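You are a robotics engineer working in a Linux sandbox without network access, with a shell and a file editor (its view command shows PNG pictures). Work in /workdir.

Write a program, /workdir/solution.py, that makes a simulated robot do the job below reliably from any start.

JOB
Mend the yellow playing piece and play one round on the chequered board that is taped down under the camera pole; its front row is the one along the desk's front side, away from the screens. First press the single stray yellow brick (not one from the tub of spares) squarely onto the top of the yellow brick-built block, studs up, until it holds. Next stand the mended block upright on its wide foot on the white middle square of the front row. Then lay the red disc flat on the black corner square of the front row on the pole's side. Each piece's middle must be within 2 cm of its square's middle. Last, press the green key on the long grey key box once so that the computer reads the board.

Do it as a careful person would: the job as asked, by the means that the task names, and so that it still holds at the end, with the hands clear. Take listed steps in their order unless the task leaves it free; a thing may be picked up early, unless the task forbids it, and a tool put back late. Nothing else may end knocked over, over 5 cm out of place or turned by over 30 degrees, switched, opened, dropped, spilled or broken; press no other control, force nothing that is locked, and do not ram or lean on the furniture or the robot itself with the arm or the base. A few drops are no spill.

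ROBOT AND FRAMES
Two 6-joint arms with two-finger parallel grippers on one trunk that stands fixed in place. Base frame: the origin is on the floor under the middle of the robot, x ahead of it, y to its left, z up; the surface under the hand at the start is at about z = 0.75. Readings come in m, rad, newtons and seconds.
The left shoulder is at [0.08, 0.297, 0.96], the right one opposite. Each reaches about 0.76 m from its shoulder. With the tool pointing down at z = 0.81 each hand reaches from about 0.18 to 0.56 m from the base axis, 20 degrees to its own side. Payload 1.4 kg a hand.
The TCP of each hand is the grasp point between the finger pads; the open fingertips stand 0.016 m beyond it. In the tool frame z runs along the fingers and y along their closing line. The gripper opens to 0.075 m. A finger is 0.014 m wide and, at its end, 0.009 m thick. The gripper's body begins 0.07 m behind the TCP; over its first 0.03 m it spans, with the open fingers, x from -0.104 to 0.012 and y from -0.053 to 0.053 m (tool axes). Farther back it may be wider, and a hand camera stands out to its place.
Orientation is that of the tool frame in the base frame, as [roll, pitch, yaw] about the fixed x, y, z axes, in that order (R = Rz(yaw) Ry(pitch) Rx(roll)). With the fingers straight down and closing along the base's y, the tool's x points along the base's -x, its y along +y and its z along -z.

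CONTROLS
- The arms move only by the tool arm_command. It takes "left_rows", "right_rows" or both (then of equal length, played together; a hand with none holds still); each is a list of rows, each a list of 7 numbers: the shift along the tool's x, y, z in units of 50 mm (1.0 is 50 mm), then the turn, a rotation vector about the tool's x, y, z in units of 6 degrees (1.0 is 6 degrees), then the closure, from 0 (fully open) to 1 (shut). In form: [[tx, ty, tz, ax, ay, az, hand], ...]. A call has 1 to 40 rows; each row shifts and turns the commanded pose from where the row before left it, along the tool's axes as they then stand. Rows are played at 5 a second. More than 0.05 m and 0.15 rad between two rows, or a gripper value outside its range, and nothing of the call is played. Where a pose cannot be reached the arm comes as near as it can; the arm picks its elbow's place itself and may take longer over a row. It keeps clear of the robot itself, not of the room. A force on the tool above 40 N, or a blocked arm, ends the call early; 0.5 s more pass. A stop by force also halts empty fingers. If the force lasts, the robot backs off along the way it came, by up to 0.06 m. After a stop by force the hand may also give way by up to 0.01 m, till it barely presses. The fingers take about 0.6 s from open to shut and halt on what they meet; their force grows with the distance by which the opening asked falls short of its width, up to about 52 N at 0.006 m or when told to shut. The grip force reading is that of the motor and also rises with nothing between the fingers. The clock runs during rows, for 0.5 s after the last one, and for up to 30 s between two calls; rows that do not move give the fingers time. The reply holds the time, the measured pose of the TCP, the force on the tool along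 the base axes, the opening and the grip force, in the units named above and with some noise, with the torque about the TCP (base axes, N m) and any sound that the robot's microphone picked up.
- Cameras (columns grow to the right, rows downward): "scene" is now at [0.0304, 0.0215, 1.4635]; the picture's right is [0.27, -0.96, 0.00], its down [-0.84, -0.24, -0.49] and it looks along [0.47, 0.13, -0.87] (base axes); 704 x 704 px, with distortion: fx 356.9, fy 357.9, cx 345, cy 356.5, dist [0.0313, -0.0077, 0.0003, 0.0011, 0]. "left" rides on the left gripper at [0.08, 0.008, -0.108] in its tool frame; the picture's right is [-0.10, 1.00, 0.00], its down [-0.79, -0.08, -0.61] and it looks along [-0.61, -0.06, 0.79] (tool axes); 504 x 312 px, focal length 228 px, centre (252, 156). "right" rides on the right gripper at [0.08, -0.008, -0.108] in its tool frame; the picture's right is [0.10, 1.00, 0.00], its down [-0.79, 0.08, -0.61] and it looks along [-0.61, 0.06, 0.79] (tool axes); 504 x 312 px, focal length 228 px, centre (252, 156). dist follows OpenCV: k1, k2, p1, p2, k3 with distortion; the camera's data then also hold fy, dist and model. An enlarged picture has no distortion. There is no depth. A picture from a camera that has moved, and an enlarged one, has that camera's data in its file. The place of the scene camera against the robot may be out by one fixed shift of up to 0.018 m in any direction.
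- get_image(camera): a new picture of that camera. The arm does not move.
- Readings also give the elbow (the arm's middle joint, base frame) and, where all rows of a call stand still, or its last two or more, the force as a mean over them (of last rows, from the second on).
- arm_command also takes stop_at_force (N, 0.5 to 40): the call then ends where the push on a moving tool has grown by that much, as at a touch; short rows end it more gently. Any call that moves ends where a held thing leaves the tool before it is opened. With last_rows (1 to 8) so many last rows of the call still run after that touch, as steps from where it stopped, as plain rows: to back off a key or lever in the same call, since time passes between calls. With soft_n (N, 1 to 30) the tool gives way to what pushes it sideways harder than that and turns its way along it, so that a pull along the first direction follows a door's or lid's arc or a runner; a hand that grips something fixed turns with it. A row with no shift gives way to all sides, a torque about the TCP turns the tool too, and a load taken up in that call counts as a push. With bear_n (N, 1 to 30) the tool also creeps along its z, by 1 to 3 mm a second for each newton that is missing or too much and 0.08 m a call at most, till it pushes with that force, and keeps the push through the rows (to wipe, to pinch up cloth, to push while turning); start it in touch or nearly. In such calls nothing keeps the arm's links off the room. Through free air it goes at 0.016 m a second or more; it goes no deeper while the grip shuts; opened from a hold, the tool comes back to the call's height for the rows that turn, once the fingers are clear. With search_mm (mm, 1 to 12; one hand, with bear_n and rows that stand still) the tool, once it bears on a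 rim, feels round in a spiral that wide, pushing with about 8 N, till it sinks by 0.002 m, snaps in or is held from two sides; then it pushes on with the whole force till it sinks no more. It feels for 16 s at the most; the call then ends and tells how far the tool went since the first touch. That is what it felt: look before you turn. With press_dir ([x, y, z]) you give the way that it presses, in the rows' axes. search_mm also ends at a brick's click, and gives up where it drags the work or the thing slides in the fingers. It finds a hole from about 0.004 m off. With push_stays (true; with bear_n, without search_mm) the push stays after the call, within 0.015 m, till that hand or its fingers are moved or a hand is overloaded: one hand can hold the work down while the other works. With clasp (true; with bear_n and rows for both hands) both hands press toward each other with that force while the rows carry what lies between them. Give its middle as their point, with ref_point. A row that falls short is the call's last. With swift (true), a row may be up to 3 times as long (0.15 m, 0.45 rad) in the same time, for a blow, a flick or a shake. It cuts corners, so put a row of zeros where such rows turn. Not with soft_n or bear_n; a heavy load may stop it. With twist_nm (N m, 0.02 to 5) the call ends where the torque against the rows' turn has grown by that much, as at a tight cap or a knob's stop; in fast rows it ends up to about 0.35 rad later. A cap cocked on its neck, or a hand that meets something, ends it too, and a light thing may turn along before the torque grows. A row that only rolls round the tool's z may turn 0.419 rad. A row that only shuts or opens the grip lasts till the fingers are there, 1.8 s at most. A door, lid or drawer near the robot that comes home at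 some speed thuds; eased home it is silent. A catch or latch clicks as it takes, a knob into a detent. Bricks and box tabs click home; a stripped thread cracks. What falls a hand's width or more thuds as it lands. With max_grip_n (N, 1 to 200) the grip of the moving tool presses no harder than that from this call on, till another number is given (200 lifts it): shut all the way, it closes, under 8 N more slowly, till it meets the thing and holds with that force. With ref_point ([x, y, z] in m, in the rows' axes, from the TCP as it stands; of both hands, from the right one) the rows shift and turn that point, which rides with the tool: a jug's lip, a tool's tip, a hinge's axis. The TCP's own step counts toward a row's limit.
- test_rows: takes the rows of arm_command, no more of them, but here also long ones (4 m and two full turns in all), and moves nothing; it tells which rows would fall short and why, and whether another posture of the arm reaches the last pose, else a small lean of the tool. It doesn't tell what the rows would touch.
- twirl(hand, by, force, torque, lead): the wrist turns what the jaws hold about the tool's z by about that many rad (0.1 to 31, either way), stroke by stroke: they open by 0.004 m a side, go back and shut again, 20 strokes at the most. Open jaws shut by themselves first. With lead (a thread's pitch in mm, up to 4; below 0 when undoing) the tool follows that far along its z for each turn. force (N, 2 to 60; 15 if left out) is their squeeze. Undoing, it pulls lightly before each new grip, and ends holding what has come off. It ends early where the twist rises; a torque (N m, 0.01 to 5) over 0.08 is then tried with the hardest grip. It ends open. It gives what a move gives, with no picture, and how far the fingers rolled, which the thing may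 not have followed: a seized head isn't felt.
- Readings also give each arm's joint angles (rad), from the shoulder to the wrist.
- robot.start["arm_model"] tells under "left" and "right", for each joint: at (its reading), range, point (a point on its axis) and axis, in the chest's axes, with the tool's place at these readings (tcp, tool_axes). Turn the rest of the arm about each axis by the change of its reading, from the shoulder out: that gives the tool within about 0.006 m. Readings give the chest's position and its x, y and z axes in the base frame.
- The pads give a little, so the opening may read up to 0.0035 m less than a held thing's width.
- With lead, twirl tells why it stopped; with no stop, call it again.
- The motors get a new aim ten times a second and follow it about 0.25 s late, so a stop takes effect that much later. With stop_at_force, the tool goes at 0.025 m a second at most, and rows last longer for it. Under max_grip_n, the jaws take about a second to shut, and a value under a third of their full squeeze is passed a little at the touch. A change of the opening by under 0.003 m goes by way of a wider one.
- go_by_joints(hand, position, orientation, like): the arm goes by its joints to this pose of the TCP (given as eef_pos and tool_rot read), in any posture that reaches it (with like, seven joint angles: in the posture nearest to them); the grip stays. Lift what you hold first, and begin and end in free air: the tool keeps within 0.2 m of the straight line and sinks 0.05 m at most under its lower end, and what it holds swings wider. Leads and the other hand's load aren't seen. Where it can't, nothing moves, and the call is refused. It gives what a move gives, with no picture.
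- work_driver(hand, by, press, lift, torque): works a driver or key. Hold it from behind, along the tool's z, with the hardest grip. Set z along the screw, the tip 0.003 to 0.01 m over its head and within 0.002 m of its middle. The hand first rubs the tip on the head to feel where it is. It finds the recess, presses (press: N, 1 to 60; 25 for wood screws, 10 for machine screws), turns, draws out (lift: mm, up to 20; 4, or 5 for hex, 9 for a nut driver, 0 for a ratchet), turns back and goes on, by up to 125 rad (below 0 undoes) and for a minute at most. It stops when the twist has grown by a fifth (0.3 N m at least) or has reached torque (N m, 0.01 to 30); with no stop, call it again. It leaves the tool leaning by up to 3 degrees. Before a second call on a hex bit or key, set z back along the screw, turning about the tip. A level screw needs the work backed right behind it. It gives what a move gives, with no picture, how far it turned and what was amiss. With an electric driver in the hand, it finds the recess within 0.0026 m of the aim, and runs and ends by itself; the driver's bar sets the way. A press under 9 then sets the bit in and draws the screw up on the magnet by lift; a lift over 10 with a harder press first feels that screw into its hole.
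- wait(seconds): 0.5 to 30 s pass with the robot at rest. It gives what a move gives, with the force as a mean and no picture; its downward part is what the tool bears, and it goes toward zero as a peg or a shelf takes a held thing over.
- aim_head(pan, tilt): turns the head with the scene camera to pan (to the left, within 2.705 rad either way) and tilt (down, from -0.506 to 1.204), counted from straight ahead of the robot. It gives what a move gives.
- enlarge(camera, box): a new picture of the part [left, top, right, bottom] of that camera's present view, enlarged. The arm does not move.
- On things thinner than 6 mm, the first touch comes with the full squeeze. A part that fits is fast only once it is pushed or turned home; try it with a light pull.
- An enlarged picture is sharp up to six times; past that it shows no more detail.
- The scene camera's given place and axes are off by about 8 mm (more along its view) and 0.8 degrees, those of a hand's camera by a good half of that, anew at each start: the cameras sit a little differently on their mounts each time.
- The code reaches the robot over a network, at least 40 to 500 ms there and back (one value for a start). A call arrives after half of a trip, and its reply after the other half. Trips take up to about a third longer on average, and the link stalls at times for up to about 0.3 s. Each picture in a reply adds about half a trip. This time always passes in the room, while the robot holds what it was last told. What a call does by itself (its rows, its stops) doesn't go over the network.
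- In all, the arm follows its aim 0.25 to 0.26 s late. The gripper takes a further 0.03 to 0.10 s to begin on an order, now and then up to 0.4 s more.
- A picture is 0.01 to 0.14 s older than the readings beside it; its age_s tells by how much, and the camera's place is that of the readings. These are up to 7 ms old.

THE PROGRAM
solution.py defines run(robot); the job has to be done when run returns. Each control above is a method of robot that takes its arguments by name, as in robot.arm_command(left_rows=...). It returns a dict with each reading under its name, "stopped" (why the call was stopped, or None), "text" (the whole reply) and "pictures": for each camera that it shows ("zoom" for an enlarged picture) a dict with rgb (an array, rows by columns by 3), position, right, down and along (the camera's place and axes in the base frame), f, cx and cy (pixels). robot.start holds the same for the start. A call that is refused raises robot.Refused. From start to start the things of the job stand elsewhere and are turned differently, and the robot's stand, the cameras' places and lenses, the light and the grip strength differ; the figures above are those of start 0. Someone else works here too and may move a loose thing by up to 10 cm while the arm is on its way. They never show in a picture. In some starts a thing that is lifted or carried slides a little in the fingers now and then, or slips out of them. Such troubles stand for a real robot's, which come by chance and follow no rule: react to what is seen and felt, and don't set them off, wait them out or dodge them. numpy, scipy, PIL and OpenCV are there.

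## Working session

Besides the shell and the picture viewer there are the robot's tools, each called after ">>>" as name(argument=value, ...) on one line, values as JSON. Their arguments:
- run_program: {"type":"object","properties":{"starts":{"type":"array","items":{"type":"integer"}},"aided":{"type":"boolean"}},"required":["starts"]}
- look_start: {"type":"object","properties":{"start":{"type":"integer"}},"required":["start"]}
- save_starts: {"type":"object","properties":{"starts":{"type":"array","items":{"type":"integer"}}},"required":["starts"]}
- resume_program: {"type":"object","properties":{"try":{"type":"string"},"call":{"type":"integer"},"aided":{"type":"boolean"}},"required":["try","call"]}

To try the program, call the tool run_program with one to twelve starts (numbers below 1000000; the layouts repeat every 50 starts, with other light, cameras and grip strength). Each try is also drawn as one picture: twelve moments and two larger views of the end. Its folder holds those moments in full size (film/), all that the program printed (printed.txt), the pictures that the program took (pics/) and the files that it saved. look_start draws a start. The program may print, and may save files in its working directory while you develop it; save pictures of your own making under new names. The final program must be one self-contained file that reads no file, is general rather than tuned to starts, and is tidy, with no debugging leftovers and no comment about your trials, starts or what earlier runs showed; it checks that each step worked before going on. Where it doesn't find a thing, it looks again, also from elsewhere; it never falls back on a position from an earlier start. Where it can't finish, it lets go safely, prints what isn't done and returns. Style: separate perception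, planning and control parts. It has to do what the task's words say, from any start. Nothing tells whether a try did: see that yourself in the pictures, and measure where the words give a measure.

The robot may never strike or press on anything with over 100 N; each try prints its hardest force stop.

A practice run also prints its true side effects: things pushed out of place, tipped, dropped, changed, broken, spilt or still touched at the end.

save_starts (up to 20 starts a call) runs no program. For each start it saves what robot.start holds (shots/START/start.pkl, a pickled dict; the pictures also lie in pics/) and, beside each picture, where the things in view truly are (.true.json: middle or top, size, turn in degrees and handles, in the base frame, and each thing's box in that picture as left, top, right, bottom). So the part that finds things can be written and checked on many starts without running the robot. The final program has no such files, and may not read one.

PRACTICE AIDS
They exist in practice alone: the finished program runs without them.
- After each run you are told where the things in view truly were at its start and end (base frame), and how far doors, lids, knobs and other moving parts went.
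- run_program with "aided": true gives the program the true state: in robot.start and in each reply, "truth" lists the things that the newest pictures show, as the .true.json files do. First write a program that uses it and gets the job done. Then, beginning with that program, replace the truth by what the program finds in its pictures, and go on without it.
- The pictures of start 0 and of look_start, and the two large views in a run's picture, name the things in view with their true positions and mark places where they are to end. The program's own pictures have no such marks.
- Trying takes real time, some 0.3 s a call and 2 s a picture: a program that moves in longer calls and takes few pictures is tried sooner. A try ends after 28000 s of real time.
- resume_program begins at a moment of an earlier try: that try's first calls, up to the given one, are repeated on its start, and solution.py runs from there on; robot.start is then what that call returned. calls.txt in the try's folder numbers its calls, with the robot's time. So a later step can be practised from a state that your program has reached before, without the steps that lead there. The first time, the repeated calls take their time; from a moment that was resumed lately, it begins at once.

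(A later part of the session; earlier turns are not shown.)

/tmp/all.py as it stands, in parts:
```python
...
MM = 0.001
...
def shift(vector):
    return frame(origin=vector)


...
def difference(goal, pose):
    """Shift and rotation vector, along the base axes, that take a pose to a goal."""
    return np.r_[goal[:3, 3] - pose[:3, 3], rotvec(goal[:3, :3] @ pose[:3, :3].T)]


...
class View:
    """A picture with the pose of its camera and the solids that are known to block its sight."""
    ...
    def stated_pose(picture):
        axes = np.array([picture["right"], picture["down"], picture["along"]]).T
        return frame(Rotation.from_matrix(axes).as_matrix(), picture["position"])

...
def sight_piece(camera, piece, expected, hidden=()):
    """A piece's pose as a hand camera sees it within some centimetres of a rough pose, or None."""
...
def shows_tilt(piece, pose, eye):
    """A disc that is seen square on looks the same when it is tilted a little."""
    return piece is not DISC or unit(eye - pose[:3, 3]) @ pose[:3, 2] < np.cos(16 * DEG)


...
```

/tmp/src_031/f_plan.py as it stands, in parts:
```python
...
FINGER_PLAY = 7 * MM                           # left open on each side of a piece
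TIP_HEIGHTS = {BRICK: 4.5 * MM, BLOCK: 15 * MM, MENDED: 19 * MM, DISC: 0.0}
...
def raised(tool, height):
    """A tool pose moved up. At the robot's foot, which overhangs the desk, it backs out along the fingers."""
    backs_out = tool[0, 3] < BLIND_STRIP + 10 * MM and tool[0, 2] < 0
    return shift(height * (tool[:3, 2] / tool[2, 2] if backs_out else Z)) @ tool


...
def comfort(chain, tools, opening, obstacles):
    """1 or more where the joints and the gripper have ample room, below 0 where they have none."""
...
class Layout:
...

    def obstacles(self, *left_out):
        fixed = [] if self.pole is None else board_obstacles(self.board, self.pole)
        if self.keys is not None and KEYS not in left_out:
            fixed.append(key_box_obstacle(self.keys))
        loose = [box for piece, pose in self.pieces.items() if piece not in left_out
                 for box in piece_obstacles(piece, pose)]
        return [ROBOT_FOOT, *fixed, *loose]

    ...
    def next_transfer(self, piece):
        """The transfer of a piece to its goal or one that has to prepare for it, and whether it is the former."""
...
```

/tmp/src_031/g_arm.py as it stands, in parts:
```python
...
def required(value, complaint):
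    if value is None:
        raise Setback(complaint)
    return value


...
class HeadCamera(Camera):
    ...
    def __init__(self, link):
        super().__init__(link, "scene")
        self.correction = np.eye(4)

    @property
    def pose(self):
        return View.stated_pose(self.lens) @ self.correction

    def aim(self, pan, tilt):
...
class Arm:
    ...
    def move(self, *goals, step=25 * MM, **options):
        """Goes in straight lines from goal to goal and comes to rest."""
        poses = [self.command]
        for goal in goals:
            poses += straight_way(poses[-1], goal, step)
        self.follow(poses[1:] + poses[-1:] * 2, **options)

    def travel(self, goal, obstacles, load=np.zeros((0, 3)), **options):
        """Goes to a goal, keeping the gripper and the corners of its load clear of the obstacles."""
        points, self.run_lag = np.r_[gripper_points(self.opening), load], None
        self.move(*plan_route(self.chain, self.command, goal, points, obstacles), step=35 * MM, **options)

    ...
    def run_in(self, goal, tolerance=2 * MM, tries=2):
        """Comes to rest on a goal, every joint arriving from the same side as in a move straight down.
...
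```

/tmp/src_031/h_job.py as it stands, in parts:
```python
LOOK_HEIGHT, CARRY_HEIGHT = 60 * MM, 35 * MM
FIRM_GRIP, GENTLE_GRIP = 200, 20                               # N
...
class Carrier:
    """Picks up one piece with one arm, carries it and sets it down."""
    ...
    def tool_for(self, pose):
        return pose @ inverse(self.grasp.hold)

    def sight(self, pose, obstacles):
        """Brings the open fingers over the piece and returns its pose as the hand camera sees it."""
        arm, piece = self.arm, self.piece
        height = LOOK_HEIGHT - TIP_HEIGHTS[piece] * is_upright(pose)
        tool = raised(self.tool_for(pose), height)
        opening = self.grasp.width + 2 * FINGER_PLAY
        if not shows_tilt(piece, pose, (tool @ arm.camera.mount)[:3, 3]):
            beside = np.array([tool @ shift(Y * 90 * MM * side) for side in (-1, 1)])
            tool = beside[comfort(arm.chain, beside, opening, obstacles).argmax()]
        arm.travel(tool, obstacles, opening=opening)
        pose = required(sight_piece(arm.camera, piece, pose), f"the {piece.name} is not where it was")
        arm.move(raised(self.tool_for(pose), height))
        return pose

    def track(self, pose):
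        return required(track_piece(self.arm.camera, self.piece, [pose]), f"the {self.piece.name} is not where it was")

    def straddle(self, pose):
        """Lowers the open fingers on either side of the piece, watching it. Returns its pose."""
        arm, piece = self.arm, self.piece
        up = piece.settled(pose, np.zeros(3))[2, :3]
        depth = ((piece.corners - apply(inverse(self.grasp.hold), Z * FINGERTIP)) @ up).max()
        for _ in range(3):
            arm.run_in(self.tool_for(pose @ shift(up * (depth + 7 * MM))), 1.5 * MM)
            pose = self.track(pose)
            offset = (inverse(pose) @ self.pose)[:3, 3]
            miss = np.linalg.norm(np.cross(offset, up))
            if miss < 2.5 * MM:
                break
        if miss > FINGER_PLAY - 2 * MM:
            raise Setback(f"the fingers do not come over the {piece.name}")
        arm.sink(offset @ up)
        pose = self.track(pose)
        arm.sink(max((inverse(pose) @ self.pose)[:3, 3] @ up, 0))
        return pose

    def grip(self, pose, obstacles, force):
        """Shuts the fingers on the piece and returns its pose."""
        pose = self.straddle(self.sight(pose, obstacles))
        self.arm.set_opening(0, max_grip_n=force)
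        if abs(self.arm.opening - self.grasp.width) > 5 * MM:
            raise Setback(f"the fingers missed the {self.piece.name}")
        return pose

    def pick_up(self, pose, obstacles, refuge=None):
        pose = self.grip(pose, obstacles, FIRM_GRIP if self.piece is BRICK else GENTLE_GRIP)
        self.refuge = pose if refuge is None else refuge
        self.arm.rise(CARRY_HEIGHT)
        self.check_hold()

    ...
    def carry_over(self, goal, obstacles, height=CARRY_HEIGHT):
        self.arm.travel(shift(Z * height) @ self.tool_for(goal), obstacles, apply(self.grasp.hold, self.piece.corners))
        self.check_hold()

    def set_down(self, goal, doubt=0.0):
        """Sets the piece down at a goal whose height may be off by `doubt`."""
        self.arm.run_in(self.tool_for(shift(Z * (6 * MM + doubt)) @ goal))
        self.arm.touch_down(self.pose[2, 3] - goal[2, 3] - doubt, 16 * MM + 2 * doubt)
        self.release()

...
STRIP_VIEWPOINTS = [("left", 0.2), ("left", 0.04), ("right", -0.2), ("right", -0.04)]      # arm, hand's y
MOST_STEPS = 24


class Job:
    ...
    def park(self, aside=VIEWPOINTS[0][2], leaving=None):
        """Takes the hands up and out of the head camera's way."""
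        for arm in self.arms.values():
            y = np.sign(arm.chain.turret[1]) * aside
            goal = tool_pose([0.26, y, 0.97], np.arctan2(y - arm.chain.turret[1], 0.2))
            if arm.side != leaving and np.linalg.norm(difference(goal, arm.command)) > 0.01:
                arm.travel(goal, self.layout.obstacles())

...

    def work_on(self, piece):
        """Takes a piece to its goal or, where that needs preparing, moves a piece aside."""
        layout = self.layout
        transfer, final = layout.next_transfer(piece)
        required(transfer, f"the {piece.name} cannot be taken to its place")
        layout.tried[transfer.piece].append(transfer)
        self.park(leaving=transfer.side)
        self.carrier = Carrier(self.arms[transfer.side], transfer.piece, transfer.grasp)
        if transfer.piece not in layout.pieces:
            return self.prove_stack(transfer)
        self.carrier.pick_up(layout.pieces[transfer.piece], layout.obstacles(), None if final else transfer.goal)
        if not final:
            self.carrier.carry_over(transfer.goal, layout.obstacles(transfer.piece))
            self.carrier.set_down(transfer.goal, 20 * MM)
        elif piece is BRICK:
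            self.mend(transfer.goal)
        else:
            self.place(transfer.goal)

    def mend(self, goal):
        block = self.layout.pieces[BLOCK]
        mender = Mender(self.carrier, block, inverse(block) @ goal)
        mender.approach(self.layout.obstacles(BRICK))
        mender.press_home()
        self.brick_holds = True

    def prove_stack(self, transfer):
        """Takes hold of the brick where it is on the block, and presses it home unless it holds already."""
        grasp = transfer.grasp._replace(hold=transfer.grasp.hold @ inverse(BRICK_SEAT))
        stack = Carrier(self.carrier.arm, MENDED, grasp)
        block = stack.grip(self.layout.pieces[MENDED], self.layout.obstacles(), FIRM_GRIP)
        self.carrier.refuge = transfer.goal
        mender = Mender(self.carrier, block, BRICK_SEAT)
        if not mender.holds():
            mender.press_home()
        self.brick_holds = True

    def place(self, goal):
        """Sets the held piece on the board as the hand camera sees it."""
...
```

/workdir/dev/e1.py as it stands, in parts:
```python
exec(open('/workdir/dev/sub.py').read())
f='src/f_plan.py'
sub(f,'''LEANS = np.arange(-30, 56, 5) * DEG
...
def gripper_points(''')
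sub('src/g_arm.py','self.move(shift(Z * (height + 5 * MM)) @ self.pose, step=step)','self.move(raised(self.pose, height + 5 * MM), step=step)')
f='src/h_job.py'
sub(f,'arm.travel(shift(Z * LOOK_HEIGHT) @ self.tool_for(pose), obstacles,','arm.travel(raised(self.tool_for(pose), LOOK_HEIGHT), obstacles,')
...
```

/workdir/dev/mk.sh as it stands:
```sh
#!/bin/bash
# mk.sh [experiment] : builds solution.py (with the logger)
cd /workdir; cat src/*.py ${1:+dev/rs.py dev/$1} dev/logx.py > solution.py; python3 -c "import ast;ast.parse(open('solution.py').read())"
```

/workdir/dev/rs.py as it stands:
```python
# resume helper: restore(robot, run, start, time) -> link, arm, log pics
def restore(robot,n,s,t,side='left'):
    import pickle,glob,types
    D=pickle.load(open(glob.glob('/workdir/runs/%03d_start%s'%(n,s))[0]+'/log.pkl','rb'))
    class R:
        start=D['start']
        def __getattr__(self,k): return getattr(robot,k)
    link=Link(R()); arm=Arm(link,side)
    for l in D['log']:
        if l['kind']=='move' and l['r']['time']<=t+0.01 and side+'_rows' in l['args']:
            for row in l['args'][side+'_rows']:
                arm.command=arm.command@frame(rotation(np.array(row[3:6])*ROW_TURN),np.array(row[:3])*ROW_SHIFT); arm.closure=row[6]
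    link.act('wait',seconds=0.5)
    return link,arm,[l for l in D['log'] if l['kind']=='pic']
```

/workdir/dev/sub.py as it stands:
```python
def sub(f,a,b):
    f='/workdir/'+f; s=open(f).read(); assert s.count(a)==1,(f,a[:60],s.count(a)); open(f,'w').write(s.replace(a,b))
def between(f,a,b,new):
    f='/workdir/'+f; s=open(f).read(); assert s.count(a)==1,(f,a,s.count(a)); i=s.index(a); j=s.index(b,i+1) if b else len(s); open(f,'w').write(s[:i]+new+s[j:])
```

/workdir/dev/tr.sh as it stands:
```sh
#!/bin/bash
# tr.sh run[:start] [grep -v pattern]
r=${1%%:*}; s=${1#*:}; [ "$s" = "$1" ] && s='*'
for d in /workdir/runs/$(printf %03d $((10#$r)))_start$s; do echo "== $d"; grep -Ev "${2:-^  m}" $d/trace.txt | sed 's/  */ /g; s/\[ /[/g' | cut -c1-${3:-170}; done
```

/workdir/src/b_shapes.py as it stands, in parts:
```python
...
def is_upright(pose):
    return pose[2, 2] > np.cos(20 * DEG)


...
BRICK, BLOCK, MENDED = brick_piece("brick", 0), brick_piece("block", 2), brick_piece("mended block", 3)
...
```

```bash
cd /workdir; python3 - <<'EOF'
exec(open('/workdir/dev/sub.py').read())
# head camera: an offset learnt from the hands
sub('src/g_arm.py','''        self.correction = np.eye(4)

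    @property
    def pose(self):
        return View.stated_pose(self.lens) @ self.correction
''','''        self.offset, self.correction = np.eye(4), np.eye(4)        # of the head's place, of the camera's mount

    @property
    def pose(self):
        return self.offset @ View.stated_pose(self.lens) @ self.correction
''')
sub('src/f_plan.py','''    def obstacles(self, *left_out):''','''    def displace(self, step):
        self.board, self.keys = step @ self.board, step @ self.keys
        self.pieces = {piece: step @ pose for piece, pose in self.pieces.items()}

    def obstacles(self, *left_out):''')
between('src/h_job.py','''    def sight(self, pose, obstacles):''','''    def track(self, pose):''','''    def tool_over(self, pose):
        """The tool's pose from which the hand camera has the piece in good view."""
        return raised(self.tool_for(pose), LOOK_HEIGHT - TIP_HEIGHTS[self.piece] * is_upright(pose))

    def sight(self, pose, obstacles):
        """Brings the open fingers over the piece and returns its pose as the hand camera sees it."""
        arm, piece, tool = self.arm, self.piece, self.tool_over(pose)
        opening = self.grasp.width + 2 * FINGER_PLAY
        if not shows_tilt(piece, pose, (tool @ arm.camera.mount)[:3, 3]):
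            beside = np.array([tool @ shift(Y * 90 * MM * side) for side in (-1, 1)])
            tool = beside[comfort(arm.chain, beside, opening, obstacles).argmax()]
        arm.travel(tool, obstacles, opening=opening)
        return required(sight_piece(arm.camera, piece, pose), f"the {piece.name} is not where it was")

''')
sub('src/h_job.py','''        for _ in range(3):
            arm.run_in(self.tool_for(pose @ shift(up''','''        arm.move(self.tool_over(pose))
        for _ in range(3):
            arm.run_in(self.tool_for(pose @ shift(up''')
sub('src/h_job.py','''    def grip(self, pose, obstacles, force):
        """Shuts the fingers on the piece and returns its pose."""
        pose = self.straddle(self.sight(pose, obstacles))''','''    def grip(self, pose, force):
        """Shuts the fingers on the piece that was sighted and returns its pose."""
        pose = self.straddle(pose)''')
sub('src/h_job.py','''    def pick_up(self, pose, obstacles, refuge=None):
        pose = self.grip(pose, obstacles, FIRM_GRIP''','''    def pick_up(self, pose, refuge=None):
        pose = self.grip(pose, FIRM_GRIP''')
between('src/h_job.py','''    def work_on(self, piece):''','''    def mend(self, goal):''','''    def align(self, expected, sighted):
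        """Shifts all that the head has seen and will see toward where a hand found a piece. Returns the shift."""
        miss = difference(sighted, expected)[:3] * (X + Y)
        step = shift(0.6 * miss * (np.linalg.norm(miss) < HEAD_ERROR))
        self.head.offset = step @ self.head.offset
        self.layout.displace(step)
        return step

    def work_on(self, piece):
        """Takes a piece to its goal or, where that needs preparing, moves a piece aside."""
        layout = self.layout
        transfer, final = layout.next_transfer(piece)
        required(transfer, f"the {piece.name} cannot be taken to its place")
        layout.tried[transfer.piece].append(transfer)
        self.park(leaving=transfer.side)
        self.carrier = Carrier(self.arms[transfer.side], transfer.piece, transfer.grasp)
        if transfer.piece not in layout.pieces:
            return self.prove_stack(transfer)
        pose = self.carrier.sight(layout.pieces[transfer.piece], layout.obstacles())
        goal = self.align(layout.pieces[transfer.piece], pose) @ transfer.goal
        self.carrier.pick_up(pose, None if final else goal)
        if not final:
            self.carrier.carry_over(goal, layout.obstacles(transfer.piece))
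            self.carrier.set_down(goal, 20 * MM)
        elif piece is BRICK:
            self.mend(goal)
        else:
            self.place(goal)

''')
sub('src/h_job.py','''        block = stack.grip(self.layout.pieces[MENDED], self.layout.obstacles(), FIRM_GRIP)''','''        block = stack.grip(stack.sight(self.layout.pieces[MENDED], self.layout.obstacles()), FIRM_GRIP)''')
sub('src/h_job.py','''MOST_STEPS = 24
''','''HEAD_ERROR = 45 * MM                           # a piece that is farther from where the head saw it has been moved
MOST_STEPS = 24
''')
EOF
grep -n "pick_up\|\.grip\|\.sight(" dev/xf*.py dev/mkf.py dev/rs.py; cat dev/xf.py | head -70; dev/tr.sh 33:69 zzz 200 | tail -n 75 | grep -E "explain|plan_tr|PRINT|reach|body"
```

```text
_SC={}
_run0=run
def run(robot):
    k=np.r_[robot.start['left_eef_pos'],robot.start['right_eef_pos']]
    name=min(_TABLE,key=lambda n:np.linalg.norm(k-_TABLE[n])); print('SCENARIO',name); _SC['todo']=name.split('@')[0].split('+')
    _run0(robot)
def _take(prefix):
    for s in _SC['todo']:
        if s.startswith(prefix): _SC['todo'].remove(s); print('INJECT',s); return s
_holds=Mender.holds
def holds(self):
    if _take('hang'):
        self.arm.rise(13*MM,step=5*MM); raise Setback('injected')
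    return _holds(self)
Mender.holds=holds
_seat=Mender.seat_brick
def seat_brick(self):
    _seat(self)
    if _take('loose'):
        self.carrier.release(); raise Setback('injected')
Mender.seat_brick=seat_brick
_co=Carrier.carry_over
def carry_over(self,goal,obstacles,height=CARRY_HEIGHT):
    s=_take('slip'+self.piece.name[:2])
    if not s:
        s=_take('tip'+self.piece.name[:2])
        if not s: return _co(self,goal,obstacles,height)
        # drop it tipped by so many degrees about the tool's y
        a=float(s[5:]); self.arm.move(self.arm.command@turn(Y*a*DEG)); self.arm.set_opening(self.grasp.width+20*MM); self.arm.rise(20*MM); self.arm.closure=1.0
        raise Setback('injected')
    _SC['slip']=(self.arm,float(s[6:])/100,self.grasp.width); return _co(self,goal,obstacles,height)
Carrier.carry_over=carry_over
_act0=Link.act
def act(self,control,**k):
    if 'slip' not in _SC: return _act0(self,control,**k)
    arm,share,w=_SC.pop('slip'); key=arm.side+'_rows'; rows=k[key]; n=int(share*(len(rows)-2)); rows=rows[:n+2]
    for r in rows[n:]: r[6]=1-(w+10*MM)/FULL_OPENING
    k[key]=rows; r=dict(_act0(self,control,**k)); r['stopped']='injected slip'; _act0(self,'arm_command',**{key:[[0]*6+[rows[-1][6]]]}); return r
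Link.act=act
explain_fits mended block [543.4 57.8 753. -0. 0. 150.8]; disc [340.4 72.8 750. -0. 0. 0. ]
plan_transfer disc right m1.06 w49 hold [0. 28.6 -116.6] goal [545. -9.5 753. -0. -0. -74.8]
explain_fits mended block [543.3 57.8 753. -0. 0. 151. ]; disc [547.5 -6.8 753. -0. 0. -0. ]
explain_fits mended block [543.5 57.9 753. -0. -0. 150.9]; disc [547.5 -6.9 753. -0. 0. -0. ]
PRINT All steps are done.
```

```bash
cd /workdir; dev/mk.sh
```

```text
(no output)
```

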